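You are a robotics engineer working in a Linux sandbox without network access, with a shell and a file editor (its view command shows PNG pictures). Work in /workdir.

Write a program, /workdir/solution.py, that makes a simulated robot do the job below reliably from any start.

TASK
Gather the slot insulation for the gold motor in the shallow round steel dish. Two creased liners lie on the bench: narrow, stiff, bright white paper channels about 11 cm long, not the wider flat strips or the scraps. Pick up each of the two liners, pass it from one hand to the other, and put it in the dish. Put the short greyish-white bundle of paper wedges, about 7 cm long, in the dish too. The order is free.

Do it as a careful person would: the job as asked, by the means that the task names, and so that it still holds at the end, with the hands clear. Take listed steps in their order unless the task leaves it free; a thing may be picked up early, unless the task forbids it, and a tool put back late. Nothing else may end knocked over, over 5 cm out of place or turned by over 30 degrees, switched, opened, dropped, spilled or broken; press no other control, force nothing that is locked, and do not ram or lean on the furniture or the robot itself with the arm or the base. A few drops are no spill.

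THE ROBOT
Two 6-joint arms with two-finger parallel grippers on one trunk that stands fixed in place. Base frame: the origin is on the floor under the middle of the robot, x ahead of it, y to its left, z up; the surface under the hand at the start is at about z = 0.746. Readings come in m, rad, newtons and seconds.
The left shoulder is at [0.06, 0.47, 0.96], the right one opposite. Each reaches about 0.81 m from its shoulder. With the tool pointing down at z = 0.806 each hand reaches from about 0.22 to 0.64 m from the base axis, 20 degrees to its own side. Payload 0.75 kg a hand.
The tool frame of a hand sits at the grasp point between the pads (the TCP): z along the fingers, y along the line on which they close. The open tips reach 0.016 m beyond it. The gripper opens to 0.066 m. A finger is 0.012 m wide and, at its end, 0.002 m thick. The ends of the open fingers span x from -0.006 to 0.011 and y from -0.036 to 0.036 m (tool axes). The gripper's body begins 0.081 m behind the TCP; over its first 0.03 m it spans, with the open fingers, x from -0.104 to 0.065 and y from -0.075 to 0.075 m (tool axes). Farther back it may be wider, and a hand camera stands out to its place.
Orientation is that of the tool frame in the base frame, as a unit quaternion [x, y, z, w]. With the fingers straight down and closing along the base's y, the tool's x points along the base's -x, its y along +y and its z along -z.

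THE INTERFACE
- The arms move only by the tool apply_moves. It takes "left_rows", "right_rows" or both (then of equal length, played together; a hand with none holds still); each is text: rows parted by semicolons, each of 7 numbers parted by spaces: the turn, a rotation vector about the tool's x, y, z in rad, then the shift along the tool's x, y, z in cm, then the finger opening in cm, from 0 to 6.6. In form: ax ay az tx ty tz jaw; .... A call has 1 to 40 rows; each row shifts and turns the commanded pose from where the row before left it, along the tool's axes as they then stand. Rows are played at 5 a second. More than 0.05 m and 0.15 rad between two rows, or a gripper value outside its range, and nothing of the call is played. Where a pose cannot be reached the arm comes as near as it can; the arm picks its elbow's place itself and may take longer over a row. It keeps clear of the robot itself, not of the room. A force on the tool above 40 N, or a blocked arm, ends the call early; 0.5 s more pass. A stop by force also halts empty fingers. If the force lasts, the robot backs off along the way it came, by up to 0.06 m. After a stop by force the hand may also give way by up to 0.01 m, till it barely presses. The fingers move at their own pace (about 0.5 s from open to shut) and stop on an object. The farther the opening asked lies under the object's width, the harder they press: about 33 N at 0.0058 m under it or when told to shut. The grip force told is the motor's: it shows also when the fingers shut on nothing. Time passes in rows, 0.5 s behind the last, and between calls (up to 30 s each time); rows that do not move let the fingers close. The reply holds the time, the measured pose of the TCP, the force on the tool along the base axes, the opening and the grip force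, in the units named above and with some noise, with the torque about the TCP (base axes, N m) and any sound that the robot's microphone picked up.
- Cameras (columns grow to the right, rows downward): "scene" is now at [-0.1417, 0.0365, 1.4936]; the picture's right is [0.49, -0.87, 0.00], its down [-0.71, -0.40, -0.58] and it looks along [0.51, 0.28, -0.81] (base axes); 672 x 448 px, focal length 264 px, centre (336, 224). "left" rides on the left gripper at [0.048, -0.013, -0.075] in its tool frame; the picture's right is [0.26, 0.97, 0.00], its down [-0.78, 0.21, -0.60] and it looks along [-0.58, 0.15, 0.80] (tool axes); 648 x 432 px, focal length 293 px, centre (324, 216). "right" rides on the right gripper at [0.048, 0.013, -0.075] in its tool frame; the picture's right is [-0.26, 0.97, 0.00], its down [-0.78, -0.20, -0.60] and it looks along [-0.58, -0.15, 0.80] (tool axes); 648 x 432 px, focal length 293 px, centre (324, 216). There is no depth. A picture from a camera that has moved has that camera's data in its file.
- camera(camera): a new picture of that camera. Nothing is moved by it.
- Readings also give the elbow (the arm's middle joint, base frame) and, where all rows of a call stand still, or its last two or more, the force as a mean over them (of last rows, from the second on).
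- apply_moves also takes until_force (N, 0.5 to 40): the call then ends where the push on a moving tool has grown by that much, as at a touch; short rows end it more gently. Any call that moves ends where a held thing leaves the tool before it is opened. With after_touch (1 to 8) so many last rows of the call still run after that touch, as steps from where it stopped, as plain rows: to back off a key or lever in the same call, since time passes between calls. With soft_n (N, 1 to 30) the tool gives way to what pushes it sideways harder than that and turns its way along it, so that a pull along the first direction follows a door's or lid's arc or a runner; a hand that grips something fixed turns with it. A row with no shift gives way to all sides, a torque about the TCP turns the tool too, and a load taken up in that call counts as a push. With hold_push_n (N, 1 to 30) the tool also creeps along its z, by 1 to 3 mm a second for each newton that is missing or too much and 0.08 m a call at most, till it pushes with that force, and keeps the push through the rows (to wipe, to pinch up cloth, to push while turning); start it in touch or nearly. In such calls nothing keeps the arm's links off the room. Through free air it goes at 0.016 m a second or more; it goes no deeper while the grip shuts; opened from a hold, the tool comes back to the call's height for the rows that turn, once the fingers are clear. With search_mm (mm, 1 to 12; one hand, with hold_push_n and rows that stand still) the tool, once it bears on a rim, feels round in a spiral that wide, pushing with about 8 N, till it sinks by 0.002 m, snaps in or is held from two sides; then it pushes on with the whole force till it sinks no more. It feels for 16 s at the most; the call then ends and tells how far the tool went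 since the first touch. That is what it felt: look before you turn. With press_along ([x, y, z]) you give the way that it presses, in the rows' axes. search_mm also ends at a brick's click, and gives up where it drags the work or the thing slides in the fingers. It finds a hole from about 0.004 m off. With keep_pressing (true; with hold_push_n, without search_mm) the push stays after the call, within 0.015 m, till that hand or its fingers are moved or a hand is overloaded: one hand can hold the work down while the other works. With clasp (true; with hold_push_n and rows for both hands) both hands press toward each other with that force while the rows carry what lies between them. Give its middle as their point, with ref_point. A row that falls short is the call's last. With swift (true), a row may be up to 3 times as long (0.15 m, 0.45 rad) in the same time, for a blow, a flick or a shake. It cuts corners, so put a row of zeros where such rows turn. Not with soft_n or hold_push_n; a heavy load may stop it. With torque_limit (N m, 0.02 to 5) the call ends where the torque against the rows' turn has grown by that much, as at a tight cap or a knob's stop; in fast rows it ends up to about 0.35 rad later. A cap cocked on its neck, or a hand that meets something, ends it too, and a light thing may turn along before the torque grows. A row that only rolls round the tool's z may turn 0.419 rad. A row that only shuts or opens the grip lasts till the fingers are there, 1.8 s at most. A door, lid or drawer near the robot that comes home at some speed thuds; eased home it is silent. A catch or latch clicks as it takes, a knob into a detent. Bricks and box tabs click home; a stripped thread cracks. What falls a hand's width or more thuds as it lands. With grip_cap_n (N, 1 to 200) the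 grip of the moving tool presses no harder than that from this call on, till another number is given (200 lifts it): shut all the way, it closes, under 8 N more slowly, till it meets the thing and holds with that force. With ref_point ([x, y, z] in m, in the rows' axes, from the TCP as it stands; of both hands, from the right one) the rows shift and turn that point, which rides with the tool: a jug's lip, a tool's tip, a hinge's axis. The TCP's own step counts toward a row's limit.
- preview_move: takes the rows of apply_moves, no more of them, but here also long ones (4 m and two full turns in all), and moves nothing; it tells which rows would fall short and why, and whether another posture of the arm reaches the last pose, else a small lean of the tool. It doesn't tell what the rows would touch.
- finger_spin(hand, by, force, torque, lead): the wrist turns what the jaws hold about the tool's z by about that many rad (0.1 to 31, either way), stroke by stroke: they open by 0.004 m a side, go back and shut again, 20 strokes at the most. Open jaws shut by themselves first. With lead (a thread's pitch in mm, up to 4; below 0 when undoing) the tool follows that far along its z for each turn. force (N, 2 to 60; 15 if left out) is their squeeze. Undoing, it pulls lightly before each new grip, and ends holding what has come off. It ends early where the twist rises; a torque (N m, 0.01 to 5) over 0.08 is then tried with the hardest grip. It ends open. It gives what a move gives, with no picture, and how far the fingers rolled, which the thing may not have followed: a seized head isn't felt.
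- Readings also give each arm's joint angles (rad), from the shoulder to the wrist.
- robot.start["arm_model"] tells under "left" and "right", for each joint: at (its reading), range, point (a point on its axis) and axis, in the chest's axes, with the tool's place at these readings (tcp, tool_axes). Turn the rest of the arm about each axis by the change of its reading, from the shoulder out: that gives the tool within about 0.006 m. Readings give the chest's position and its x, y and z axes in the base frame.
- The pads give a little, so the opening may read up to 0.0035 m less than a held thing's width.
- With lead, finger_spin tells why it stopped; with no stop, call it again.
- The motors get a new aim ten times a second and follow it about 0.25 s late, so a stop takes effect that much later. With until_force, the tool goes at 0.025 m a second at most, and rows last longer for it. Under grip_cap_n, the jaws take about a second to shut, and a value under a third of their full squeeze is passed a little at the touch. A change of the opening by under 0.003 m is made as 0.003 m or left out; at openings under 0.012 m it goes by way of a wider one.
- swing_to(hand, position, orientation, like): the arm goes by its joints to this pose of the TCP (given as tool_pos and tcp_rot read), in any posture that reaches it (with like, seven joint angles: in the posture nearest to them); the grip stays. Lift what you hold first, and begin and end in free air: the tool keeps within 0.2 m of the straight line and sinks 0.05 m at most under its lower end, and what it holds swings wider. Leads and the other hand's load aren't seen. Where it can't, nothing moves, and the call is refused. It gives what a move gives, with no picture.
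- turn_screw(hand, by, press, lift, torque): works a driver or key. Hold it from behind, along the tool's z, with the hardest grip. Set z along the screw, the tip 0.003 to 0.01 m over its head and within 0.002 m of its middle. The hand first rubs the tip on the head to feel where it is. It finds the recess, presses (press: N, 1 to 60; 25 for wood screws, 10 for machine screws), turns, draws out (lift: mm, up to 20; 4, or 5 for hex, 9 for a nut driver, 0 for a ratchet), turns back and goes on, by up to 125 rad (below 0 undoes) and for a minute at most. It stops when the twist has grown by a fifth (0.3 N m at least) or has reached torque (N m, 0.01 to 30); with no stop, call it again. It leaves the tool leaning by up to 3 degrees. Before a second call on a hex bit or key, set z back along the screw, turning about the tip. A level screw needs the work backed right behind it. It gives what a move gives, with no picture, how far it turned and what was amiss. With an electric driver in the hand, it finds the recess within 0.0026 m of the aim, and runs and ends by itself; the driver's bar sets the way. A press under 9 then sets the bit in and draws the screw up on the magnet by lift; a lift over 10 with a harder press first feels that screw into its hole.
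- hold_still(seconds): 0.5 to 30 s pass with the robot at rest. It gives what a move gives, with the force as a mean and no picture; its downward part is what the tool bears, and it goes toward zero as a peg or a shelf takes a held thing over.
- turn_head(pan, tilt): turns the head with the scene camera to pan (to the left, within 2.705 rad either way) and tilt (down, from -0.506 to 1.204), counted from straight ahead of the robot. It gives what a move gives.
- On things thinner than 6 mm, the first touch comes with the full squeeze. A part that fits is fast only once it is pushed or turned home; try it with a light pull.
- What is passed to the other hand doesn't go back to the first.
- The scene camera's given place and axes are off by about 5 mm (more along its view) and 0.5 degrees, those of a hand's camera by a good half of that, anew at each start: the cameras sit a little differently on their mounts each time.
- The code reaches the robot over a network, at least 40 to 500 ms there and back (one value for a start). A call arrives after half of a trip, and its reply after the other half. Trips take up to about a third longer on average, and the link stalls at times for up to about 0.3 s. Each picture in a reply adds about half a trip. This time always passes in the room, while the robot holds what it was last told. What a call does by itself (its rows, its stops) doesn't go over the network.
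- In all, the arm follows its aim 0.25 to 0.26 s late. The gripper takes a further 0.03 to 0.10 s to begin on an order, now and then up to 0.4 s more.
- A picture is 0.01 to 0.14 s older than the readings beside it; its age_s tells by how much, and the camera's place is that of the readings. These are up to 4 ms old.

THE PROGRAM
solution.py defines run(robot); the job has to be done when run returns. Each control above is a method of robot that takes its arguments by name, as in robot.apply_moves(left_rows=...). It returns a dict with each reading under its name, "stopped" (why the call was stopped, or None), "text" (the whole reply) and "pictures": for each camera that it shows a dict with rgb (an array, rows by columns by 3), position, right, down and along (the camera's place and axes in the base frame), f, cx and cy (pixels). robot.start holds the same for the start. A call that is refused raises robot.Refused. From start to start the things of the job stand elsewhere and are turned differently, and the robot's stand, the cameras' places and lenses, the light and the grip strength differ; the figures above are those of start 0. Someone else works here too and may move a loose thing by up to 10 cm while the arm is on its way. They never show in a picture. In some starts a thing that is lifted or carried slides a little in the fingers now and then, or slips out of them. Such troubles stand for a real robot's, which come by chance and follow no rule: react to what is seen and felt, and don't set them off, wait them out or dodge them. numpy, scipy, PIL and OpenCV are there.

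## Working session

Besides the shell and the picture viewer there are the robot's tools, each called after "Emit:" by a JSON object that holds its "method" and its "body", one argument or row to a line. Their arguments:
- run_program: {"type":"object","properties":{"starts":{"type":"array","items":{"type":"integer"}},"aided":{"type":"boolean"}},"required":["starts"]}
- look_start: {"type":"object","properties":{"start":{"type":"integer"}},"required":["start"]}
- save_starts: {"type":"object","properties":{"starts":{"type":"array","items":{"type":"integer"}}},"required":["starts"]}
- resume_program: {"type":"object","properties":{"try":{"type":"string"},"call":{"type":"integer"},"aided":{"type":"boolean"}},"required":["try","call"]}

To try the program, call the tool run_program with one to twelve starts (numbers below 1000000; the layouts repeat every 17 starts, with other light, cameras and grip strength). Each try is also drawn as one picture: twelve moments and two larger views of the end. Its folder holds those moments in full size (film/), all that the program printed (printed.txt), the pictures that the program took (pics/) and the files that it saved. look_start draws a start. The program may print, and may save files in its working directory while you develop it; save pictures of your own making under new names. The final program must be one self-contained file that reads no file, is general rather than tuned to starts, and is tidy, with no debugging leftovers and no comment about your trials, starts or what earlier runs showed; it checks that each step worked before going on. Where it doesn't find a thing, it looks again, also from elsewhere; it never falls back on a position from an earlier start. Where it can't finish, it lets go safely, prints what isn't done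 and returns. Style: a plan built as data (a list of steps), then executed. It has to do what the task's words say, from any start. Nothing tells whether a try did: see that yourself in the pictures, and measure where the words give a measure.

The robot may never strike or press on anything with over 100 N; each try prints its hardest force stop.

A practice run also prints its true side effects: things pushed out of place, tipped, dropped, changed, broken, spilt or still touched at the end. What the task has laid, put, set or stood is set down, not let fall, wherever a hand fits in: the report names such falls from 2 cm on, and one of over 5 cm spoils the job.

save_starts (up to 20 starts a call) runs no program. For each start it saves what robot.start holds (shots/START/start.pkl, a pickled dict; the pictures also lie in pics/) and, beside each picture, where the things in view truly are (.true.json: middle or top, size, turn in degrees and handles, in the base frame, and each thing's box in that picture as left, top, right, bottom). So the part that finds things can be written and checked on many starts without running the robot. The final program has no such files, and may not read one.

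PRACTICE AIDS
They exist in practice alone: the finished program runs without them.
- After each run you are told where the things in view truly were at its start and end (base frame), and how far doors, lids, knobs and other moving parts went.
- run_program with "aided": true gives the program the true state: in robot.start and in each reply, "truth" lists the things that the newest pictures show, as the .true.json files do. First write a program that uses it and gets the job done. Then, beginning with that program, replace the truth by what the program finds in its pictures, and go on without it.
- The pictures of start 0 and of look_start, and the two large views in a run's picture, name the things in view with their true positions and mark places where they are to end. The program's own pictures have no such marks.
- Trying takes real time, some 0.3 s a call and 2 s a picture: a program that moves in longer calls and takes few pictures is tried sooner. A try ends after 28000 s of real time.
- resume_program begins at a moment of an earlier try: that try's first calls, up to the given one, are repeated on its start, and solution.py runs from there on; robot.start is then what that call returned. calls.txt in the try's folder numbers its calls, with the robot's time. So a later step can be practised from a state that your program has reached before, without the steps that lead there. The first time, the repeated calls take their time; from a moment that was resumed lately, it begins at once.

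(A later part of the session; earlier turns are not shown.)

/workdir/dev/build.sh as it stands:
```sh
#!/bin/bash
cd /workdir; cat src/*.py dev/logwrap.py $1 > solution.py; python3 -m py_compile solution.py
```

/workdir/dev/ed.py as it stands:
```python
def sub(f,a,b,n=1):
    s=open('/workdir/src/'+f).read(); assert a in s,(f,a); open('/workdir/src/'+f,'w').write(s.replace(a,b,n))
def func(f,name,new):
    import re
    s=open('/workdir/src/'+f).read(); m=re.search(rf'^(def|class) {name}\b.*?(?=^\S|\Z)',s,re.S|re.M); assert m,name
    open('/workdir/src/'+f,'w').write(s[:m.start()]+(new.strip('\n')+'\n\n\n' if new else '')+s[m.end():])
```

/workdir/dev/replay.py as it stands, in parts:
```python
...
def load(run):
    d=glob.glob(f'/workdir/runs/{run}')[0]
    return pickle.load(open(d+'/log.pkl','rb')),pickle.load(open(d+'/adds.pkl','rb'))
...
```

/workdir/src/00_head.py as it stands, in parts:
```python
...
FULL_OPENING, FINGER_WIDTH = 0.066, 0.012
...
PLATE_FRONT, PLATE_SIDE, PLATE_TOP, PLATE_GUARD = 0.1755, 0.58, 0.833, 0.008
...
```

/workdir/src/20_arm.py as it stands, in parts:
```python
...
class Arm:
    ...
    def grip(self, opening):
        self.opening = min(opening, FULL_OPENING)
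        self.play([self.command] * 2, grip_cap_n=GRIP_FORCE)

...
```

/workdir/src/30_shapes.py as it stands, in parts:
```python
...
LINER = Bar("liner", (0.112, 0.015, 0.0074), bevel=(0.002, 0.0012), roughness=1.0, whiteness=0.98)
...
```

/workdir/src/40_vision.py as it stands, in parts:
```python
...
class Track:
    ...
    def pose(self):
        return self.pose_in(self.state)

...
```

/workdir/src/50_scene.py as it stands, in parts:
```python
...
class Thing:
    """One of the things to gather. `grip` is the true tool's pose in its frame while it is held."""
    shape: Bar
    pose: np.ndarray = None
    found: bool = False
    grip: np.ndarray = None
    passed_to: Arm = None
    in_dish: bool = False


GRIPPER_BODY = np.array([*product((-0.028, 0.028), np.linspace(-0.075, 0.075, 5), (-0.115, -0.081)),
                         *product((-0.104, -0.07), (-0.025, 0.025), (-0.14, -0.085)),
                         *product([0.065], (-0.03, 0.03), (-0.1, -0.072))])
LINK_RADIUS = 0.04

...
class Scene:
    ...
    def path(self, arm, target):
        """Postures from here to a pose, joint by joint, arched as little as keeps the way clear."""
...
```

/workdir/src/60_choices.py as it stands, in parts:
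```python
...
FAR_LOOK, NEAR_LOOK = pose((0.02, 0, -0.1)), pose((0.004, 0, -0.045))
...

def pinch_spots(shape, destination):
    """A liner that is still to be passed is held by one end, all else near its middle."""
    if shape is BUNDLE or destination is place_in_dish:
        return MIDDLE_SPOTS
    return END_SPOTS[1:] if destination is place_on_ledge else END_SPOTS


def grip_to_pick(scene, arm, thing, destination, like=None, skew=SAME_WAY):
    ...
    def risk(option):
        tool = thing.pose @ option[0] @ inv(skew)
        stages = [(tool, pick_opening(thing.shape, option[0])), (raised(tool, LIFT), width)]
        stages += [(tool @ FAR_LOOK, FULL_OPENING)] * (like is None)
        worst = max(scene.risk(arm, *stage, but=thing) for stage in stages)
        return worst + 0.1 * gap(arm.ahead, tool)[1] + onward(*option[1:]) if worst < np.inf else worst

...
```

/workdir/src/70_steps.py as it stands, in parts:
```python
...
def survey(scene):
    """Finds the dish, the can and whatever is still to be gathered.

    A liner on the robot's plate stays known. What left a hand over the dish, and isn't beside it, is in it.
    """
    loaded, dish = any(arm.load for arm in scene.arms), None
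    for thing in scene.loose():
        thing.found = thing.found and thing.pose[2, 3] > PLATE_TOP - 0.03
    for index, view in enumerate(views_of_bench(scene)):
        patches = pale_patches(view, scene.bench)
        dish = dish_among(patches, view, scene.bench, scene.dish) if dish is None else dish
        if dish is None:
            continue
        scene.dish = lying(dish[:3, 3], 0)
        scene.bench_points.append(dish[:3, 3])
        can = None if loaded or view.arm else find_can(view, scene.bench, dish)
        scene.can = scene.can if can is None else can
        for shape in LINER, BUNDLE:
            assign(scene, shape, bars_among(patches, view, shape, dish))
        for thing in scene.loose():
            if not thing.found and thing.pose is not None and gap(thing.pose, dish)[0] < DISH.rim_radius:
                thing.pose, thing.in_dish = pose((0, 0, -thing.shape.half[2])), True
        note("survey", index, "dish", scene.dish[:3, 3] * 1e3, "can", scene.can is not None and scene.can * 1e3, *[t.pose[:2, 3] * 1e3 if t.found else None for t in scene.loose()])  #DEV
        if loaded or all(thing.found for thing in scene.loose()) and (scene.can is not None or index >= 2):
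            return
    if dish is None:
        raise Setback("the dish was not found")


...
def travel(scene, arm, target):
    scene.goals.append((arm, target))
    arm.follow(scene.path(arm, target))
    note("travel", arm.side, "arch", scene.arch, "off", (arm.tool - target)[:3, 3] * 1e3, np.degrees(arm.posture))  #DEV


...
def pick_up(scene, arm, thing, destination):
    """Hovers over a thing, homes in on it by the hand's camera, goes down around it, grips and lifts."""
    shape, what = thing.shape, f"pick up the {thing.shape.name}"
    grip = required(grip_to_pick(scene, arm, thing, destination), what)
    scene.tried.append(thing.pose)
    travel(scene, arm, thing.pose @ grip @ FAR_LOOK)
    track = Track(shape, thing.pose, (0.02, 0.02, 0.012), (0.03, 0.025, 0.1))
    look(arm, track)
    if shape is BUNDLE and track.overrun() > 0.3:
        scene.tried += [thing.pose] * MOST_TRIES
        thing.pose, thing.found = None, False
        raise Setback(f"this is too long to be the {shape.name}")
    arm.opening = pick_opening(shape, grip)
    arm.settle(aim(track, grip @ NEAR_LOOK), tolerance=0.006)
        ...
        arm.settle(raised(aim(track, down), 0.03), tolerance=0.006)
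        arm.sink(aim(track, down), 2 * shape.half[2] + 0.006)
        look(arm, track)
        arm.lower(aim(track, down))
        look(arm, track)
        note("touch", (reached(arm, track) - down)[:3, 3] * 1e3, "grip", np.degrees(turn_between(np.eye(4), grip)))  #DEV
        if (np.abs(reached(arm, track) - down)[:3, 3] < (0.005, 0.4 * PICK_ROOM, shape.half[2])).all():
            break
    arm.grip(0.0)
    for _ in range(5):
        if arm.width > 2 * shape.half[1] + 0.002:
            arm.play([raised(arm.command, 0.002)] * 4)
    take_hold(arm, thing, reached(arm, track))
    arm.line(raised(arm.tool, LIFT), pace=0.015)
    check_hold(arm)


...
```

```bash
cd /workdir; ls runs/020_start10009 | head -80 | tr '\n' ' '; cat dev/lib.py; cat dev/health.py; ls shots | tr '\n' ' '
```

```text
adds.pkl calls.txt film film.png log.pkl notes.txt ov001.jpg ov002.jpg ov003.jpg ov004.jpg ov005.jpg ov006.jpg ov007.jpg ov008.jpg ov009.jpg ov010.jpg ov011.jpg ov012.jpg ov013.jpg ov014.jpg ov015.jpg ov016.jpg ov017.jpg ov018.jpg ov019.jpg ov020.jpg ov021.jpg ov022.jpg ov023.jpg ov024.jpg ov025.jpg ov026.jpg pics printed.txt solution.py import glob,pickle,json,sys,time
exec(''.join(open(f).read() for f in sorted(glob.glob('/workdir/src/*.py'))))
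np.set_printoptions(precision=1,suppress=True,linewidth=200)
class FakeRobot:
    Refused=RuntimeError
    def __init__(s,start): s.start=start
def tile(ims,f,cols=3,sc=.66):
    ims=[cv2.resize(i,(int(648*sc),int(432*sc)),interpolation=cv2.INTER_AREA) for i in ims]; ims+=[ims[0]*0]*(-len(ims)%cols)
    cv2.imwrite(f,np.vstack([np.hstack(ims[i:i+cols]) for i in range(0,len(ims),cols)]))
def note(*a): pass
import glob,re,sys,numpy as np
for f in [f for p in sys.argv[1:] for f in sorted(glob.glob(f'runs/{p}*/notes.txt'))]:
    step='';o=[];W=[]
    for l in open(f):
        m=re.search(r'\d+s (\w+) ?(\w+)? ?(\d)?',l)
        if m:
            step=m[1]
            if m[2]: o.append({'pick_up':'p','hand_over':'h','put_in_dish':'d','lay_on_bench':'B','lay_on_ledge':'E'}[m[1]]+m[2][0].upper()+m[3])
        m=re.search(r'#(\d+) (\w+) +(ok|NO) ([\d.]+) d \[(.*?)\] r \[(.*?)\] skew \[(.*?)\] sz \[(.*?)\]',l)
        if m:
            d,r,sk,sz=(np.array(x.split(),float) for x in m.groups()[4:])
            if float(m[4])<(.66 if m[2]=='wedge' else .75) or np.linalg.norm(d)>48 or abs(sk).max()>6.5 or abs(sz[1])>19: W.append(f'#{m[1]} {step[:4]} {m[2]} {m[4]} d{np.linalg.norm(d):.0f} sk{abs(sk).max():.0f} sz{sz[1]:.0f}')
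        m=re.search(r'(\d+) (touch|take) \[(.*?)\]',l)
        if m and (abs(np.array(m[3].split(),float))>((4,3.5,4.5) if m[2]=='touch' else 2.5)).any(): W.append(m[0])
        m=re.search(r'(\d+) placed \[(.*?)\] wanted \[(.*?)\]',l)
        if m:
            e=np.array(m[2].split(),float)-np.array(m[3].split(),float)
            if np.hypot(*e[:2])>4 or e[2]<-11: W.append(f'{m[1]} placed {e.round()}')
        m=re.search(r'(\d+) lower .* lag ([\d.]+) Fz ([-\d.]+)',l)
        if m and (float(m[2])>12 or float(m[3])>14): W.append(f'{m[1]} lag{m[2]} F{m[3]}')
        m=re.search(r'survey (\d+)',l)
        if m and m[1]!='0': o.append('s'+m[1])
        if 'SETBACK' in l or 'FAULT' in l: o.append('!');W.append(l.strip()[:110])
    print(f.split('/')[1],' '.join(o),'|','; '.join(W))
0 1 10 10009 11 12 13 14 15 16 17 18 19 2 20 200 201 202 203 204 205 206 207 208 209 21 210 211 212 213 214 215 216 217 218 219 22 220 221 222 223 224 225 226 227 228 229 23 230 231 232 233 234 235 236 237 238 239 24 240 241 242 243 244 245 246 247 248 249 25 250 251 252 253 254 255 256 257 258 259 26 260 261 262 263 264 265 266 267 268 269 27 270 271 272 273 274 275 276 277 278 279 28 280 281 282 283 284 285 286 287 288 289 29 290 291 292 293 294 295 296 297 298 299 3 30 300 301 302 303 304 305 306 307 308 309 31 310 311 312 313 314 315 316 317 318 32 33 34 35 36 37 38 39 4 40 41 42 43 44 45 46 47 48 49 5 50 51 52 53 54 55 56 57 58 59 6 60 61 62 63 64 65 66 67 68 7 74 75 78 79 8 82 85 9 91 92 
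```

```bash
cd /workdir; cat > dev/t_bench.py <<'E'
from lib import *
import os
for d in sorted(glob.glob('runs/01[5-8]*')+glob.glob('runs/020*')):
    s=d.split('start')[1]
    if not os.path.exists(f'shots/{s}') or not os.path.exists(d+'/adds.pkl'): continue
    T=[t for c in('scene','left','right') for t in json.load(open(f'shots/{s}/pics/000_{c}.true.json'))['things'] if 'creased' in t['name']]
    if not T: continue
    b=T[0]['centre'][2]-.004
    A=pickle.load(open(d+'/adds.pkl','rb'));tr={}
    for a in A:
        if 'pick_up' in a['callers'] and a['seen'] and a['guess'][2,3]<.8: tr[a['track']]=a
    print(d[5:],f'true {b*1e3:.0f}',*[f"{(a['guess'][2,3]+a['state'][2]-(.0037 if a['shape']=='liner' else .007)-b)*1e3:5.1f}" for a in tr.values()])
E
python3 dev/t_bench.py
```

```text
015_start18 true 753   0.6 -743.8   0.2 -744.7  -8.1 -747.9
015_start21 true 745   1.0 -727.4  -0.5 -726.4  -2.1 -741.8
015_start22 true 759   0.8 -750.9   3.2 -727.6  -2.3 -755.7
015_start26 true 747   0.9 -738.4  -0.2 -730.8
015_start27 true 754   1.1 -744.9   1.1 -731.3  -0.8 -752.3
015_start28 true 747  -0.5 -730.4   5.3 -724.3  -2.5 -742.6
015_start32 true 744   1.1 -736.1   1.8 -729.3  -1.8 -740.5
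015_start42 true 742   0.0 -732.7  -1.1 -723.9  -1.4 -737.6
016_start17 true 759  -0.6 -749.7 -752.7   0.4 -749.6 -750.5  -2.0
016_start23 true 759  -1.5 -748.7 -750.5  -1.4 -749.3 -750.4  -2.6
017_start2 true 757   0.8   0.9  -1.6  -4.3
017_start26 true 747   0.5  -0.2  -2.1  -2.4  -5.7
017_start3 true 757  -1.2   0.5   0.7  -2.9  -0.9
017_start38 true 758  -0.2  -1.5  -7.1
017_start39 true 740   3.0   1.2   1.9   4.1
017_start45 true 750  -0.7  -2.4  -5.7
017_start49 true 759  -0.2   0.3  -4.6
017_start6 true 755   0.1  -0.5   1.0
018_start24 true 754   0.7   0.6   1.6  -2.5  -5.1
018_start26 true 747   0.7  -0.3  -2.1
018_start34 true 757   0.1   4.3  -3.5
018_start39 true 740   3.3   2.3   1.0
018_start52 true 756  -2.3  -0.1  -0.6  -6.7  -4.6
018_start64 true 743   3.4   1.6   1.4
018_start65 true 758   0.1   0.7  -3.7
018_start85 true 750  -1.2  -1.7  -6.0
020_start10009 true 760  -0.3  -3.8
```

```bash
cd /workdir; python3 - <<'E'
import sys; sys.path.insert(0,'dev')
from ed import *
sub('50_scene.py','''    in_dish: bool = False

''','''    in_dish: bool = False

    @property
    def on_ledge(self):
        return self.found and self.pose[2, 3] > PLATE_TOP - 0.03

''')
sub('70_steps.py','thing.found = thing.found and thing.pose[2, 3] > PLATE_TOP - 0.03','thing.found = thing.on_ledge')
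sub('70_steps.py','''            break
    arm.grip(0.0)
''','''            break
    if not thing.on_ledge:
        scene.bench = track.pose[2, 3] - shape.half[2]
    arm.grip(0.0)
''')
E
dev/build.sh
```

```text
(no output)
```

Emit:
{"method": "run_program", "body": {
  "starts": [10009,223,272,258,296,214]
}}

```text
start 10009: the program ran to its end; ended at 449 s after 221 calls; force stops 0; side effects: none; picture: runs/027_start10009/film.png
truly, at the start (base frame, m): creased slot liner middle [0.756, -0.537, 0.764], turned 164.0 degrees; steel parts dish middle [0.694, -0.705, 0.781], turned 124.0 degrees; creased slot liner middle [0.574, -0.617, 0.764], turned 141.0 degrees; short wedge bundle middle [0.549, -0.805, 0.767], turned 51.0 degrees
truly, at the end (base frame, m): creased slot liner middle [0.756, -0.537, 0.764], turned 164.0 degrees; steel parts dish middle [0.695, -0.705, 0.781], turned 124.0 degrees; creased slot liner middle [0.703, -0.69, 0.777], turned 66.0 degrees; short wedge bundle middle [0.693, -0.703, 0.784], turned 69.0 degrees
Setback in pick_up: the right hand does not reach that far
Setback in pick_up: the right hand does not reach that far
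Setback in pick_up: the right hand does not reach that far
Setback in pick_up: the right hand does not reach that far
Not done: a liner is not in the dish; a liner was not passed over.

start 223: the program ran to its end; ended at 420 s after 202 calls; force stops 0; side effects: none; picture: runs/027_start223/film.png
truly, at the start (base frame, m): creased slot liner middle [0.725, -0.401, 0.763], turned -97.0 degrees; steel parts dish middle [0.787, -0.595, 0.78], turned 57.0 degrees; creased slot liner middle [0.493, -0.604, 0.763], turned 18.0 degrees; short wedge bundle middle [0.554, -0.686, 0.766], turned 45.0 degrees
truly, at the end (base frame, m): creased slot liner middle [0.783, -0.591, 0.776], turned -105.0 degrees; steel parts dish middle [0.787, -0.595, 0.78], turned 56.0 degrees; creased slot liner middle [0.779, -0.614, 0.776], turned 71.0 degrees; short wedge bundle middle [0.766, -0.59, 0.788], turned 81.0 degrees
Both liners and the wedge bundle are in the dish.

start 272: the program ran to its end; ended at 406 s after 212 calls; force stops 0; side effects: none; picture: runs/027_start272/film.png
truly, at the start (base frame, m): creased slot liner middle [0.42, 0.748, 0.762], turned -160.0 degrees; steel parts dish middle [0.653, 0.75, 0.779], turned 143.0 degrees; creased slot liner middle [0.567, 0.506, 0.762], turned 40.0 degrees; short wedge bundle middle [0.733, 0.531, 0.765], turned 138.0 degrees
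truly, at the end (base frame, m): creased slot liner middle [0.659, 0.733, 0.775], turned -69.0 degrees; steel parts dish middle [0.653, 0.75, 0.779], turned 143.0 degrees; creased slot liner middle [0.649, 0.768, 0.775], turned 107.0 degrees; short wedge bundle middle [0.646, 0.746, 0.782], turned 111.0 degrees
Both liners and the wedge bundle are in the dish.

start 258: the program ran to its end; ended at 475 s after 235 calls; force stops 0; side effects: none; picture: runs/027_start258/film.png
truly, at the start (base frame, m): creased slot liner middle [0.677, -0.461, 0.762], turned 168.0 degrees; steel parts dish middle [0.696, -0.673, 0.779], turned -55.0 degrees; creased slot liner middle [0.527, -0.604, 0.762], turned -127.0 degrees; short wedge bundle middle [0.455, -0.772, 0.765], turned 44.0 degrees
truly, at the end (base frame, m): creased slot liner middle [0.696, -0.686, 0.775], turned 81.0 degrees; steel parts dish middle [0.696, -0.673, 0.779], turned -55.0 degrees; creased slot liner middle [0.697, -0.663, 0.775], turned -100.0 degrees; short wedge bundle middle [0.68, -0.659, 0.786], turned 56.0 degrees; open varnish can middle [0.479, -0.951, 0.843], turned 64.0 degrees
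Both liners and the wedge bundle are in the dish.

start 296: the program ran to its end; ended at 421 s after 204 calls; force stops 0; side effects: none; picture: runs/027_start296/film.png
truly, at the start (base frame, m): creased slot liner middle [0.401, 0.511, 0.764], turned -7.0 degrees; steel parts dish middle [0.614, 0.696, 0.781], turned -152.0 degrees; creased slot liner middle [0.606, 0.441, 0.764], turned 30.0 degrees; short wedge bundle middle [0.727, 0.452, 0.767], turned 138.0 degrees
truly, at the end (base frame, m): creased slot liner middle [0.618, 0.685, 0.777], turned -78.0 degrees; steel parts dish middle [0.614, 0.696, 0.781], turned -152.0 degrees; creased slot liner middle [0.615, 0.709, 0.777], turned 100.0 degrees; short wedge bundle middle [0.61, 0.696, 0.788], turned 111.0 degrees
Both liners and the wedge bundle are in the dish.

start 214: the program ran to its end; ended at 332 s after 185 calls; force stops 0; side effects: none; picture: runs/027_start214/film.png
truly, at the start (base frame, m): creased slot liner middle [0.534, 0.007, 0.762], turned -133.0 degrees; steel parts dish middle [0.703, -0.205, 0.779], turned 60.0 degrees; creased slot liner middle [0.523, -0.189, 0.762], turned -110.0 degrees; short wedge bundle middle [0.555, -0.386, 0.765], turned 84.0 degrees; open varnish can middle [0.688, -0.509, 0.844], turned 104.0 degrees; paper scrap middle [0.725, -0.32, 0.759], turned 84.0 degrees; paper offcut middle [0.747, -0.294, 0.759], its own corners [[0.734, -0.286, 0.759], [0.735, -0.302, 0.759], [0.76, -0.301, 0.759], [0.76, -0.286, 0.759]], 100% lying open; red wire offcut middle [0.77, -0.377, 0.76], turned 84.0 degrees; paper scrap middle [0.724, 0.155, 0.76], turned 84.0 degrees
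truly, at the end (base frame, m): creased slot liner middle [0.711, -0.216, 0.775], turned -68.0 degrees; steel parts dish middle [0.703, -0.205, 0.779], turned 60.0 degrees; creased slot liner middle [0.704, -0.195, 0.775], turned 111.0 degrees; short wedge bundle middle [0.687, -0.213, 0.786], turned 111.0 degrees; open varnish can middle [0.688, -0.509, 0.844], turned 104.0 degrees
Both liners and the wedge bundle are in the dish.
```

```bash
cd /workdir; python3 dev/health.py 027; grep -n "" runs/027_start10009/notes.txt | tail -45 | cut -c1-190
```

```text
027_start10009 s1 s2 pR1 ER1 pL1 hR1 dR1 pR2 dR2 pR0 ! pR0 ! pR0 ! pR0 ! s1 s2 s3 s4 s5 s6 s1 s2 s3 s4 s5 s6 | 85 placed [  1.   1. -13.]; 129 SETBACK the right hand does not reach that far; 141 SETBACK the right hand does not reach that far; 153 SETBACK the right hand does not reach that far; 165 SETBACK the right hand does not reach that far
027_start214 pL0 hR0 dR0 pR1 BR1 pL1 hR1 dR1 pR2 dR2 | 62 lag24.0 F9.4
027_start223 pR0 ER0 pL0 hR0 dR0 pR1 ER1 pL1 hR1 dR1 pR2 dR2 | #16 put_ dish 0.72 d10 sk1 sz0; #18 put_ dish 0.69 d25 sk1 sz3; 79 placed [  0.   1. -14.]; 126 touch [-1.1 -4.3  0.9]; 154 lag0.0 F17.6; 154 placed [-7.  1. -0.]
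027_start258 s1 pR0 ER0 pL0 hR0 dR0 pR1 ER1 pL1 hR1 dR1 pR2 dR2 | 92 lag15.0 F10.1; 177 lag15.0 F9.4; 194 touch [-3.5  2.6 -7.5]; 202 lag0.0 F14.1; 203 touch [ 0.2  0.6 -7.8]; 211 touch [-0.2  0.1 -7.9]
027_start272 s1 pL0 EL0 pR0 hL0 dL0 pL1 EL1 pR1 hL1 dL1 pL2 dL2 | 190 touch [ 2.2  0.5 -6.7]
027_start296 pL0 EL0 pR0 hL0 dL0 pL1 EL1 pR1 hL1 dL1 pL2 dL2 | 
106:163 survey 0 dish [ 706.9 -700.3  766.2] can [ 586.9 -964.3  755.2] [ 763.3 -526.9]
107:163 plan 0 59.54
108:163 302s pick_up right 0
109:164 travel right arch 0.0 off [-1.  -0.4  0.2] [-17.3 -36.   63.8  34.   33.1 -74. ]
110:165 #30 liner ok 0.86 d [ 40.    2.8 -13.7] r [ 1.7 -0.1 -0. ] skew [ 2.2 -4.4 -1.5] sz [ 0.  -3.3] play [ 0.   0.  -0.1]
111:165 SETBACK the right hand does not reach that far
112:165 312s withdraw
113:172 travel right arch 0.0 off [-0.1  1.7 -1.7] [-45.5 -95.6  93.   -0.1  92.9   0.5]
114:173 325s survey
115:175 survey 0 dish [ 705.4 -696.8  767.3] can [ 585.4 -960.8  755.2] None
116:177 survey 1 dish [ 705.4 -696.8  767.3] can [ 585.4 -960.8  755.2] None
117:179 survey 2 dish [ 705.4 -696.8  767.3] can [ 585.4 -960.8  755.2] None
118:180 travel right arch 0.0 off [ 0.8 -0.8 -1. ] [-10.1 -70.1  79.5  -0.2  80.4   0. ]
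119:182 travel right arch 0.0 off [-0.9  0.4  0.4] [-45.8 -95.8  92.7  -0.1  93.   -0.1]
120:183 survey 3 dish [ 705.4 -696.8  767.3] can [ 585.4 -960.8  755.2] None
121:184 travel right arch 0.0 off [-0.5  1.   0. ] [-10.1 -70.3  79.5   0.2  80.8  93.8]
122:186 travel right arch 0.0 off [ 0.6 -2.4  0.9] [-46.1 -95.1  92.   -0.   93.1  -0.3]
123:187 survey 4 dish [ 705.4 -696.8  767.3] can [ 585.4 -960.8  755.2] None
124:188 travel right arch 0.0 off [ 0.8 -0.3  0.9] [-10.2 -70.1  79.1   0.1  80.9 -94.4]
125:190 travel right arch 0.0 off [0.1 0.4 0.7] [-45.6 -95.7  92.7  -0.2  92.9   0.2]
126:191 survey 5 dish [ 705.4 -696.8  767.3] can [ 585.4 -960.8  755.2] None
127:192 travel left arch 0.0 off [ 0.7 -0.2  0.4] [-58.2 -70.2  79.3   0.   80.6   0.2]
128:193 mount left [-5.  -1.   4.7] 1.0
129:194 travel left arch 0.0 off [-0.3  0.8  2.6] [ 46.  -95.8  92.3   0.   92.9   0.1]
130:195 survey 6 dish [ 705.4 -696.8  767.3] can [ 585.4 -960.8  755.2] [ 827.  -563.8]
131:195 plan 0 inf
132:195 385s confirm
133:197 387s survey
134:199 survey 0 dish [ 701.1 -696.4  768.4] can [ 589.1 -960.4  755.2] None
135:201 survey 1 dish [ 701.1 -696.4  768.4] can [ 589.1 -960.4  755.2] None
136:203 survey 2 dish [ 701.1 -696.4  768.4] can [ 589.1 -960.4  755.2] None
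137:204 travel right arch 0.0 off [-0.   0.7  0.1] [ -9.9 -70.1  79.3   0.2  81.   -0.1]
138:206 travel right arch 0.0 off [-1.6  0.8 -0.4] [-45.9 -95.9  93.   -0.1  92.8   0. ]
139:207 survey 3 dish [ 701.1 -696.4  768.4] can [ 589.1 -960.4  755.2] None
140:208 travel right arch 0.0 off [ 0.   0.8 -0.6] [ -9.8 -70.2  79.5   0.2  80.7  93.8]
141:210 travel right arch 0.0 off [-0.  -1.   0.6] [-46.  -95.3  92.3  -0.   93.1  -0.1]
142:211 survey 4 dish [ 701.1 -696.4  768.4] can [ 589.1 -960.4  755.2] None
143:212 travel right arch 0.0 off [-0.4 -0.2  0.9] [-10.  -70.3  79.4   0.1  80.8 -94.3]
144:214 travel right arch 0.0 off [-1.3 -0.8 -0.4] [-46.  -95.5  92.7  -0.2  93.    0. ]
145:215 survey 5 dish [ 701.1 -696.4  768.4] can [ 589.1 -960.4  755.2] None
146:216 travel left arch 0.0 off [ 0.1 -1.   1.7] [-57.7 -70.   78.8  -0.2  81.2   0.1]
147:218 travel left arch 0.0 off [ 0.3 -0.6  0.8] [ 45.6 -95.5  92.4   0.2  93.2  -0.1]
148:219 survey 6 dish [ 701.1 -696.4  768.4] can [ 589.1 -960.4  755.2] [ 825.4 -562.1]
149:219 plan 0 inf
150:219 447s confirm
```

```bash
cd /workdir; grep -E "#|plan|touch" runs/027_start10009/notes.txt | cut -c1-170; cat dev/ov.py | head -20; python3 dev/ov.py 027_start10009 2 1 27 28 29 30
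```

```text
 14 plan 1 28.73
 14 plan 2 5.15
 14 plan 0 inf
 16 #1 liner ok 0.99 d [-17.6   7.5   7.7] r [ 0.4  0.1 -0.6] skew [2.  0.9 0.4] sz [-0.   1.2] play [-0.  -0.   0.1]
 18 #2 liner ok 0.98 d [-16.2   7.3   7.4] r [0.3 0.4 0.2] skew [2.2 0.9 1.1] sz [-0.  1.] play [0.2 0.2 0.1]
 21 #3 liner ok 0.97 d [-17.    7.1   7.5] r [ 0.4 -0.1  0.1] skew [2.  1.1 1. ] sz [-0.   0.9] play [-0.2 -0.1 -0.2]
 26 #4 liner ok 0.96 d [-16.8   7.1   7. ] r [ 0.7 -0.1  0. ] skew [2.2 1.1 0.9] sz [0.1 0.7] play [ 0.   0.  -0.4]
 26 touch [ 1.   0.8 -1. ] grip [  0.   0. 180.]
 30 #5 edge  ok 0.78 d [ 0.5  0.  -0.5] r [ 0.  -0.  -0.1] skew [-0.2  1.6  0.8] sz [ 0.  -0.1] play [-0.  0. -0.]
 31 #6 liner ok 0.95 d [ 1.2  0.  -0.2] r [-0.6  0.4 -0.5] skew [ 0. -0.  0.] sz [0.  0.3] play [-0.  -0.2  0. ]
 33 #7 edge  ok 0.78 d [0.6 0.  0.1] r [-0.  -0.  -0.2] skew [0.4 1.6 0.9] sz [ 0.  -0.1] play [0.  0.  0.2]
 35 #8 edge  ok 0.84 d [2.  0.  1.6] r [-0.  -0.1 -0.3] skew [2.  1.9 1.3] sz [ 0.  -0.1] play [0.3 0.  0.3]
 48 #9 liner ok 0.94 d [ 1.1 -2.1 -0. ] r [ 0.   0.2 -2.1] skew [ 0.  -1.   0.6] sz [-0.2  1.9] play [-0. -0. -0.]
 50 #10 liner ok 0.96 d [-0.3 -1.8  0.1] r [-0.3 -0.2 -2.2] skew [ 0.4 -1.5  0.3] sz [-0.   1.3] play [ 0.3 -0.1 -0.1]
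 53 #11 liner ok 0.98 d [-1.3 -1.8  0.7] r [-0.7 -0.6 -2. ] skew [ 0.4 -1.9  0.3] sz [0.  0.7] play [ 0.5 -0.1  0.1]
 57 #12 liner ok 0.95 d [-1.6 -2.1  0.9] r [-1.3 -0.8 -2.1] skew [ 0.4 -2.1  0.1] sz [0.  0.3] play [ 0.4 -0.3  0.1]
 57 touch [ 0.2 -0.5  1.1] grip [0. 0. 0.]
 62 #13 liner ok 0.93 d [ 13.7 -14.8  -3.2] r [ 1.   2.4 -1.3] skew [-0.2 -0.6  0.8] sz [-0.   1.6] play [0. 0. 0.]
 64 #14 liner ok 0.94 d [ 14.6 -13.6  -5.1] r [ 2.8  2.3 -0.4] skew [-0.4 -0.5  2.2] sz [-0.   0.9] play [-0.1  0.2  0. ]
 66 #15 liner ok 0.83 d [17.  -7.4 -3.9] r [ 1.9  3.  -1.6] skew [-2.   1.4  2.1] sz [0.  3.9] play [-0.3 -0.2 -1.2]
 76 #16 dish ok 0.84 d [-22.    9.2   6.1] r [ 0.  -0.2  0. ] skew [-0.3 -1.6  0.2] sz [0.3 1.1] play [-0.  -0.   0.1]
 77 #17 liner ok 0.8 d [-1.7  0.1  1.2] r [-1.5  1.7  1. ] skew [-0. -0. -0.] sz [-0.  -0.3] play [ 0.  -1.2 -0.1]
 79 #18 dish ok 0.98 d [-21.2   7.9   6.1] r [-0.1  0.1  0. ] skew [ 0.  -1.8  0.5] sz [0.5 2. ] play [ 0.2  0.  -0. ]
 81 #19 dish ok 0.97 d [-21.5   7.1   6.1] r [-0.2 -0.   0. ] skew [ 0.3 -1.8  0.4] sz [0.6 1.7] play [-0.1  0.3 -0. ]
 92 #20 wedge ok 0.89 d [-17.   -2.6  -1.3] r [-0.   0.4 -0.2] skew [-0.4 -2.1 -0.2] sz [-0.4  5.3] play [-0.  0.  0.]
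 94 #21 wedge ok 0.82 d [-19.6   7.1   4.5] r [ 0.5  0.8 -0.7] skew [-2.9 -2.4  1.2] sz [-0.9  3.8] play [-0.2 -0.3  0.2]
 97 #22 wedge ok 0.76 d [-23.5   7.9   6.1] r [0.6 1.2 0.7] skew [-1.8 -2.   2.1] sz [-1.6  1.1] play [-0.6  0.7 -0. ]
104 #23 wedge ok 0.77 d [-24.9   7.7   6.2] r [1.1 1.1 0.6] skew [-1.  -1.5  1.6] sz [-2.3  1.3] play [-0.4  0.9  0.4]
104 touch [-1.1  0.6 -2.4] grip [  0. -36.   0.]
108 #24 dish ok 1.0 d [-22.1  10.4   7.3] r [ 0.  -0.2  0. ] skew [ 0.1 -1.5  0.1] sz [0.3 1.2] play [-0.  -0.   0.1]
110 #25 dish ok 0.9 d [-20.8   8.9   6.7] r [-0. -0.  0.] skew [ 0.4 -1.7  0.4] sz [0.9 1.3] play [ 0.2  0.  -0.2]
112 #26 dish ok 0.91 d [-20.1   8.3   6.7] r [-0.1  0.1  0. ] skew [ 0.4 -1.9  0.4] sz [1. 2.] play [ 0.3  0.  -0. ]
127 plan 0 57.25
129 #27 liner ok 0.86 d [ 39.4   2.4 -14.4] r [ 1.7 -0.1 -0. ] skew [ 2.1 -4.6 -1.4] sz [ 0.  -3.3] play [ 0.   0.  -0.1]
139 plan 0 58.19
141 #28 liner ok 0.86 d [ 40.    3.  -13.9] r [ 1.7 -0.1  0.1] skew [ 2.  -4.7 -1.4] sz [ 0.  -3.2] play [ 0.   0.  -0.1]
151 plan 0 58.52
153 #29 liner ok 0.86 d [ 37.8   0.7 -12.9] r [ 1.8  0.  -0.7] skew [ 2.6 -4.3 -1.7] sz [ 0.1 -3.5] play [ 0.   0.  -0.1]
163 plan 0 59.54
165 #30 liner ok 0.86 d [ 40.    2.8 -13.7] r [ 1.7 -0.1 -0. ] skew [ 2.2 -4.4 -1.5] sz [ 0.  -3.3] play [ 0.   0.  -0.1]
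195 plan 0 inf
219 plan 0 inf
import sys,glob,cv2,numpy as np
run=sys.argv[1];cols=int(sys.argv[2]);sc=float(sys.argv[3]);ns=[]
for a in sys.argv[4:]:
    p=list(map(int,a.split('-')));ns+=range(p[0],p[-1]+1)
fs=sorted(glob.glob(f'runs/{run}*/**/ov*.jpg',recursive=True))
if ns: fs=[f for f in fs if int(f[-7:-4]) in ns]
ims=[cv2.resize(cv2.imread(f),(int(648*sc),int(432*sc)),interpolation=cv2.INTER_AREA) for f in fs];ims+=[ims[0]*0]*(-len(ims)%cols)
cv2.imwrite('pics/v.png',np.vstack([np.hstack(ims[i:i+cols]) for i in range(0,len(ims),cols)]))
```

View /workdir/pics/v.png

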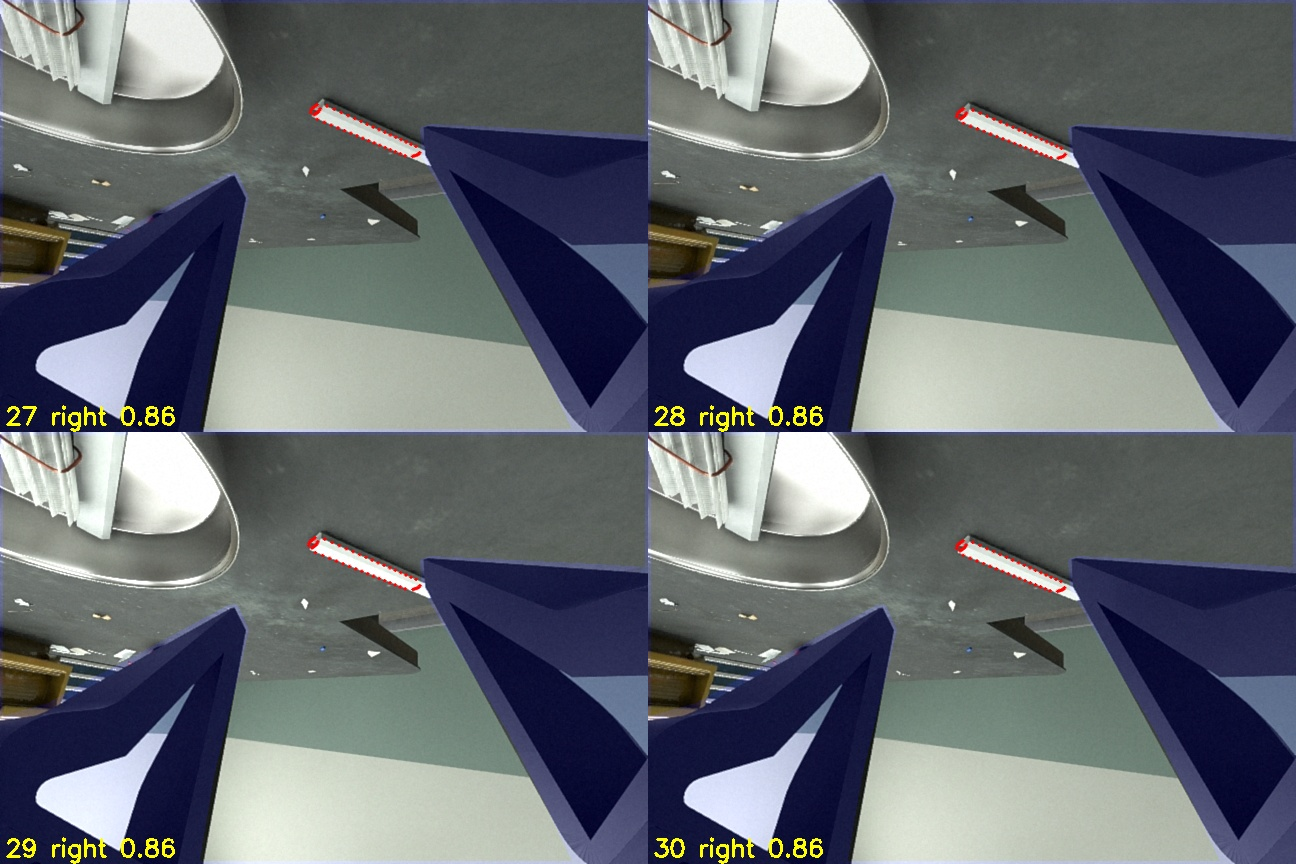

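```bash
cd /workdir; python3 - <<'E'
import sys; sys.path.insert(0,'dev')
from ed import *
sub('70_steps.py','    if not thing.on_ledge:\n','    if shape is LINER and not thing.on_ledge:\n')
sub('70_steps.py','travel(scene, arm, thing.pose @ grip @ FAR_LOOK)','travel(scene, arm, thing.pose @ lookout(grip))')
sub('60_choices.py','stages += [(tool @ FAR_LOOK, FULL_OPENING)] * (like is None)','stages += [(thing.pose @ lookout(option[0]), FULL_OPENING)] * (like is None)')
sub('60_choices.py','def pinch_spots(','''def lookout(grip):
    """Where a hand first looks from before this grip, with the whole bar showing between the fingers."""
    return grip @ pose((0, inv(grip)[1, 3], 0)) @ FAR_LOOK


def pinch_spots(''')
E
dev/build.sh
```

```text
(no output)
```

Emit:
{"method": "run_program", "body": {
  "starts": [10009,204,209,211,213,215]
}}

```text
start 10009: the program ran to its end; ended at 469 s after 237 calls; force stops 0; side effects: none; picture: runs/028_start10009/film.png
truly, at the start (base frame, m): creased slot liner middle [0.756, -0.537, 0.764], turned 164.0 degrees; steel parts dish middle [0.694, -0.705, 0.781], turned 124.0 degrees; creased slot liner middle [0.574, -0.617, 0.764], turned 141.0 degrees; short wedge bundle middle [0.549, -0.805, 0.767], turned 51.0 degrees
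truly, at the end (base frame, m): creased slot liner middle [0.756, -0.537, 0.764], turned 164.0 degrees; steel parts dish middle [0.694, -0.705, 0.781], turned 124.0 degrees; creased slot liner middle [0.702, -0.695, 0.777], turned 69.0 degrees; short wedge bundle middle [0.693, -0.706, 0.784], turned 69.0 degrees
Setback in pick_up: the right hand does not reach that far
Setback in pick_up: the right hand does not reach that far
Setback in pick_up: the right hand does not reach that far
Setback in pick_up: the right hand does not reach that far
Not done: a liner is not in the dish; a liner was not passed over.

start 204: the program ran to its end; ended at 334 s after 177 calls; force stops 0; side effects: none; picture: runs/028_start204/film.png
truly, at the start (base frame, m): creased slot liner middle [0.374, 0.259, 0.757], turned 155.0 degrees; steel parts dish middle [0.54, 0.096, 0.775], turned 98.0 degrees; creased slot liner middle [0.307, -0.015, 0.757], turned -5.0 degrees; short wedge bundle middle [0.442, -0.115, 0.761], turned 93.0 degrees; open varnish can middle [0.592, -0.214, 0.839], turned 113.0 degrees; paper scrap middle [0.599, -0.022, 0.754], turned 93.0 degrees; paper offcut middle [0.617, 0.007, 0.754], its own corners [[0.603, 0.013, 0.754], [0.606, -0.003, 0.754], [0.631, 0.002, 0.754], [0.628, 0.017, 0.754]], 100% lying open; red wire offcut middle [0.652, -0.071, 0.755], turned 93.0 degrees; white wire offcut middle [0.574, -0.336, 0.755], turned 93.0 degrees; flat steel bar middle [0.632, -0.316, 0.759], turned 147.0 degrees
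truly, at the end (base frame, m): creased slot liner middle [0.538, 0.096, 0.777], turned 142.0 degrees; steel parts dish middle [0.539, 0.096, 0.775], turned 99.0 degrees; creased slot liner middle [0.547, 0.106, 0.771], turned -119.0 degrees; short wedge bundle middle [0.539, 0.095, 0.788], turned -120.0 degrees; flat liner blank middle [0.477, -0.478, 0.754], its own corners [[0.493, -0.422, 0.754], [0.459, -0.423, 0.754], [0.461, -0.535, 0.754], [0.495, -0.534, 0.754]], 100% lying open; flat liner blank middle [0.484, -0.613, 0.754], its own corners [[0.495, -0.556, 0.754], [0.461, -0.559, 0.754], [0.472, -0.671, 0.754], [0.506, -0.667, 0.754]], 100% lying open; wooden tamping stick middle [0.589, -0.47, 0.761], turned 77.0 degrees; white wire offcut middle [0.574, -0.336, 0.755], turned 93.0 degrees; open varnish can middle [0.592, -0.214, 0.839], turned 113.0 degrees
Both liners and the wedge bundle are in the dish.

start 209: the program ran to its end; ended at 383 s after 178 calls; force stops 0; side effects: none; picture: runs/028_start209/film.png
truly, at the start (base frame, m): creased slot liner middle [0.344, 0.164, 0.759], turned -64.0 degrees; steel parts dish middle [0.516, 0.127, 0.776], turned -92.0 degrees; creased slot liner middle [0.289, 0.003, 0.759], turned -137.0 degrees; short wedge bundle middle [0.501, -0.075, 0.762], turned 95.0 degrees; open varnish can middle [0.654, -0.169, 0.84], turned 115.0 degrees; paper scrap middle [0.654, 0.023, 0.756], turned 95.0 degrees; paper offcut middle [0.671, 0.053, 0.755], its own corners [[0.657, 0.058, 0.755], [0.66, 0.042, 0.755], [0.685, 0.048, 0.755], [0.682, 0.063, 0.755]], 100% lying open; white wire offcut middle [0.639, -0.292, 0.756], turned 95.0 degrees; red wire offcut middle [0.709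, -0.024, 0.757], turned 95.0 degrees
truly, at the end (base frame, m): creased slot liner middle [0.514, 0.115, 0.772], turned -111.0 degrees; steel parts dish middle [0.516, 0.127, 0.776], turned -92.0 degrees; creased slot liner middle [0.522, 0.136, 0.772], turned 69.0 degrees; short wedge bundle middle [0.516, 0.127, 0.783], turned -120.0 degrees; flat liner blank middle [0.548, -0.437, 0.755], its own corners [[0.562, -0.38, 0.755], [0.528, -0.382, 0.755], [0.533, -0.494, 0.755], [0.567, -0.492, 0.755]], 100% lying open; flat liner blank middle [0.559, -0.572, 0.755], its own corners [[0.568, -0.514, 0.755], [0.534, -0.518, 0.755], [0.549, -0.629, 0.755], [0.583, -0.625, 0.755]], 100% lying open
Both liners and the wedge bundle are in the dish.

start 211: the program ran to its end; ended at 394 s after 176 calls; force stops 0; side effects: none; picture: runs/028_start211/film.png
truly, at the start (base frame, m): creased slot liner middle [0.341, 0.164, 0.762], turned -52.0 degrees; steel parts dish middle [0.622, 0.145, 0.779], turned 163.0 degrees; creased slot liner middle [0.436, -0.031, 0.762], turned -15.0 degrees; short wedge bundle middle [0.53, -0.108, 0.765], turned 93.0 degrees; open varnish can middle [0.679, -0.208, 0.843], turned 113.0 degrees; paper scrap middle [0.687, -0.016, 0.759], turned 93.0 degrees; paper offcut middle [0.705, 0.013, 0.758], its own corners [[0.691, 0.019, 0.758], [0.694, 0.003, 0.758], [0.719, 0.008, 0.758], [0.716, 0.024, 0.758]], 100% lying open
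truly, at the end (base frame, m): creased slot liner middle [0.621, 0.135, 0.775], turned -110.0 degrees; steel parts dish middle [0.622, 0.145, 0.779], turned 163.0 degrees; creased slot liner middle [0.628, 0.16, 0.775], turned -112.0 degrees; short wedge bundle middle [0.627, 0.141, 0.786], turned -120.0 degrees; flat liner blank middle [0.563, -0.472, 0.758], its own corners [[0.58, -0.415, 0.758], [0.546, -0.416, 0.758], [0.547, -0.528, 0.758], [0.581, -0.527, 0.758]], 100% lying open; flat liner blank middle [0.569, -0.606, 0.758], its own corners [[0.581, -0.549, 0.758], [0.547, -0.552, 0.758], [0.558, -0.664, 0.758], [0.591, -0.66, 0.758]], 100% lying open
Both liners and the wedge bundle are in the dish.

start 213: the program ran to its end; ended at 287 s after 143 calls; force stops 0; side effects: none; picture: runs/028_start213/film.png
truly, at the start (base frame, m): creased slot liner middle [0.474, 0.274, 0.754], turned -116.0 degrees; steel parts dish middle [0.481, 0.063, 0.771], turned 16.0 degrees; creased slot liner middle [0.311, 0.02, 0.754], turned 60.0 degrees; short wedge bundle middle [0.473, -0.088, 0.757], turned 89.0 degrees; open varnish can middle [0.616, -0.198, 0.835], turned 109.0 degrees; paper scrap middle [0.636, -0.007, 0.751], turned 89.0 degrees; paper offcut middle [0.656, 0.021, 0.751], its own corners [[0.642, 0.027, 0.75], [0.644, 0.012, 0.75], [0.669, 0.014, 0.75], [0.667, 0.03, 0.75]], 100% lying open; red wire offcut middle [0.685, -0.06, 0.752], turned 89.0 degrees; white wire offcut middle [0.588, -0.318, 0.752], turned 89.0 degrees
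truly, at the end (base frame, m): creased slot liner middle [0.486, 0.067, 0.774], turned -40.0 degrees; steel parts dish middle [0.481, 0.063, 0.771], turned 16.0 degrees; creased slot liner middle [0.488, 0.069, 0.767], turned 60.0 degrees; short wedge bundle middle [0.472, 0.056, 0.782], turned 140.0 degrees; flat liner blank middle [0.482, -0.454, 0.751], its own corners [[0.502, -0.399, 0.75], [0.468, -0.397, 0.75], [0.462, -0.509, 0.75], [0.496, -0.51, 0.751]], 100% lying open; flat liner blank middle [0.479, -0.589, 0.751], its own corners [[0.494, -0.532, 0.75], [0.46, -0.533, 0.75], [0.464, -0.645, 0.75], [0.498, -0.644, 0.75]], 100% lying open; wooden tamping stick middle [0.594, -0.453, 0.757], turned 73.0 degrees; white wire offcut middle [0.588, -0.318, 0.752], turned 89.0 degrees
Both liners and the wedge bundle are in the dish.

start 215: the program ran to its end; ended at 287 s after 140 calls; force stops 0; side effects: none; picture: runs/028_start215/film.png
truly, at the start (base frame, m): creased slot liner middle [0.453, 0.128, 0.754], turned 101.0 degrees; steel parts dish middle [0.536, -0.004, 0.771], turned 80.0 degrees; creased slot liner middle [0.295, 0.079, 0.754], turned -138.0 degrees; short wedge bundle middle [0.472, -0.143, 0.757], turned 85.0 degrees; open varnish can middle [0.606, -0.263, 0.835], turned 105.0 degrees; paper scrap middle [0.64, -0.073, 0.751], turned 85.0 degrees; paper offcut middle [0.662, -0.047, 0.75], its own corners [[0.649, -0.039, 0.75], [0.65, -0.055, 0.75], [0.675, -0.054, 0.75], [0.674, -0.038, 0.75]], 100% lying open; red wire offcut middle [0.686, -0.129, 0.752], turned 85.0 degrees; white wire offcut middle [0.571, -0.38, 0.751], turned 85.0 degrees; paper scrap middle [0.63, 0.402, 0.751], turned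 85.0 degrees; flat steel bar middle [0.631, -0.368, 0.755], turned 139.0 degrees
truly, at the end (base frame, m): creased slot liner middle [0.544, -0.01, 0.767], turned 132.0 degrees; steel parts dish middle [0.536, -0.004, 0.771], turned 80.0 degrees; creased slot liner middle [0.528, 0.006, 0.767], turned -48.0 degrees; short wedge bundle middle [0.541, 0.003, 0.778], turned 131.0 degrees; flat liner blank middle [0.455, -0.508, 0.75], its own corners [[0.479, -0.454, 0.75], [0.445, -0.45, 0.75], [0.431, -0.561, 0.75], [0.465, -0.565, 0.75]], 100% lying open; flat liner blank middle [0.443, -0.642, 0.75], its own corners [[0.462, -0.587, 0.75], [0.428, -0.585, 0.75], [0.423, -0.697, 0.75], [0.457, -0.699, 0.75]], 100% lying open; wooden tamping stick middle [0.567, -0.515, 0.757], turned 69.0 degrees; white wire offcut middle [0.571, -0.38, 0.751], turned 85.0 degrees; open varnish can middle [0.606, -0.263, 0.835], turned 105.0 degrees
Both liners and the wedge bundle are in the dish.
```

```bash
cd /workdir; python3 dev/health.py 028; grep -E "#|plan|touch|SETB" runs/028_start10009/notes.txt | tail -22 | cut -c1-170; python3 dev/ov.py 028_start10009 2 1 27 28 29 30
```

```text
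028_start10009 s1 s2 pR0 ER0 pL0 hR0 dR0 pR2 dR2 pR1 ! pR1 ! pR1 ! pR1 ! s1 s2 s3 s4 s5 s6 s1 s2 s3 s4 s5 s6 | #15 hand liner 0.73 d27 sk3 sz-6; #27 pick liner 0.82 d52 sk4 sz-4; 145 SETBACK the right hand does not reach that far; #28 pick liner 0.78 d61 sk4 sz-5; 157 SETBACK the right hand does not reach that far; #29 pick liner 0.82 d53 sk4 sz-4; 169 SETBACK the right hand does not reach that far; #30 pick liner 0.78 d60 sk4 sz-5; 181 SETBACK the right hand does not reach that far
028_start204 pR1 hL1 dL1 pL0 hR0 dR0 pR2 BR2 pL2 dL2 | #19 put_ dish 0.69 d19 sk3 sz-1; 154 touch [-1.2  1.  -4.6]
028_start209 pR1 hL1 dL1 pR0 hL0 dL0 pR2 BR2 pL2 dL2 | 
028_start211 pR1 hL1 dL1 pR0 hL0 dL0 pR2 BR2 pL2 dL2 | 117 touch [-2.   0.7 -6.9]
028_start213 pR1 hL1 dL1 pL0 hR0 dR0 pR2 dR2 | #18 hand liner 0.73 d37 sk5 sz4; #20 put_ liner 0.66 d3 sk0 sz-3; 122 touch [-2.3  2.8 -6.9]
028_start215 pL1 hR1 dR1 pL0 hR0 dR0 pR2 dR2 | #9 put_ liner 0.73 d4 sk0 sz-8; #26 pick wedge 0.63 d25 sk2 sz-2
107 #20 wedge ok 0.85 d [-20.7  -0.5  -3.1] r [ 0.2  0.1 -1.6] skew [-0.8 -1.2  0.6] sz [-0.4  4.6] play [-0.  0.  0.]
109 #21 wedge ok 0.85 d [-22.3   7.3   5.5] r [ 0.8  0.5 -1.7] skew [-2.7 -2.9  1.5] sz [-0.8  2.4] play [ 0.2 -0.2  0.4]
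112 #22 wedge ok 0.78 d [-24.7   9.3   6.6] r [ 0.4  1.1 -1.9] skew [-2.4 -2.5  1.2] sz [-1.3  0.7] play [-0.5 -0.   0. ]
120 #23 wedge ok 0.78 d [-25.6   9.7   7.7] r [ 0.4  0.9 -1.9] skew [-2.1 -2.6  0.9] sz [-1.6 -0.3] play [0.2 0.3 0.4]
120 touch [-1.6 -0.1 -0.9] grip [  0. -36.   0.]
124 #24 dish ok 1.0 d [-22.2   9.8   6.8] r [ 0.  -0.2  0. ] skew [-0.  -1.5  0.1] sz [0.3 1.2] play [-0.  -0.   0.1]
126 #25 dish ok 0.9 d [-20.9   8.7   6.9] r [-0.1  0.1  0. ] skew [ 0.2 -1.8  0.3] sz [0.6 1.3] play [ 0.2  0.  -0.1]
128 #26 dish ok 0.92 d [-20.4   8.1   6.6] r [-0.1  0.1  0. ] skew [ 0.3 -1.9  0.3] sz [0.8 2.1] play [ 0.1  0.1 -0.1]
143 plan 1 56.22
145 #27 liner ok 0.82 d [ 44.9 -14.4 -21.7] r [ 1.4  0.5 -2.5] skew [ 3.6 -3.4 -1.8] sz [ 0.  -4.3] play [-0.   0.1 -0.2]
145 SETBACK the right hand does not reach that far
155 plan 1 56.81
157 #28 liner ok 0.78 d [ 57.7  -7.5 -19.9] r [ 1.4  0.2 -0.8] skew [ 2.5 -4.  -2. ] sz [-0.  -4.8] play [ 0.   0.1 -0.2]
157 SETBACK the right hand does not reach that far
167 plan 1 57.49
169 #29 liner ok 0.82 d [ 45.3 -14.6 -22.4] r [ 1.4  0.5 -2.5] skew [ 3.6 -3.5 -1.8] sz [ 0.  -4.4] play [-0.   0.1 -0.2]
169 SETBACK the right hand does not reach that far
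179 plan 1 58.1
181 #30 liner ok 0.78 d [ 56.2  -7.8 -19.5] r [ 1.4  0.2 -1. ] skew [ 2.5 -3.9 -1.9] sz [-0.  -4.6] play [ 0.   0.1 -0.2]
181 SETBACK the right hand does not reach that far
211 plan 1 inf
235 plan 1 inf
```

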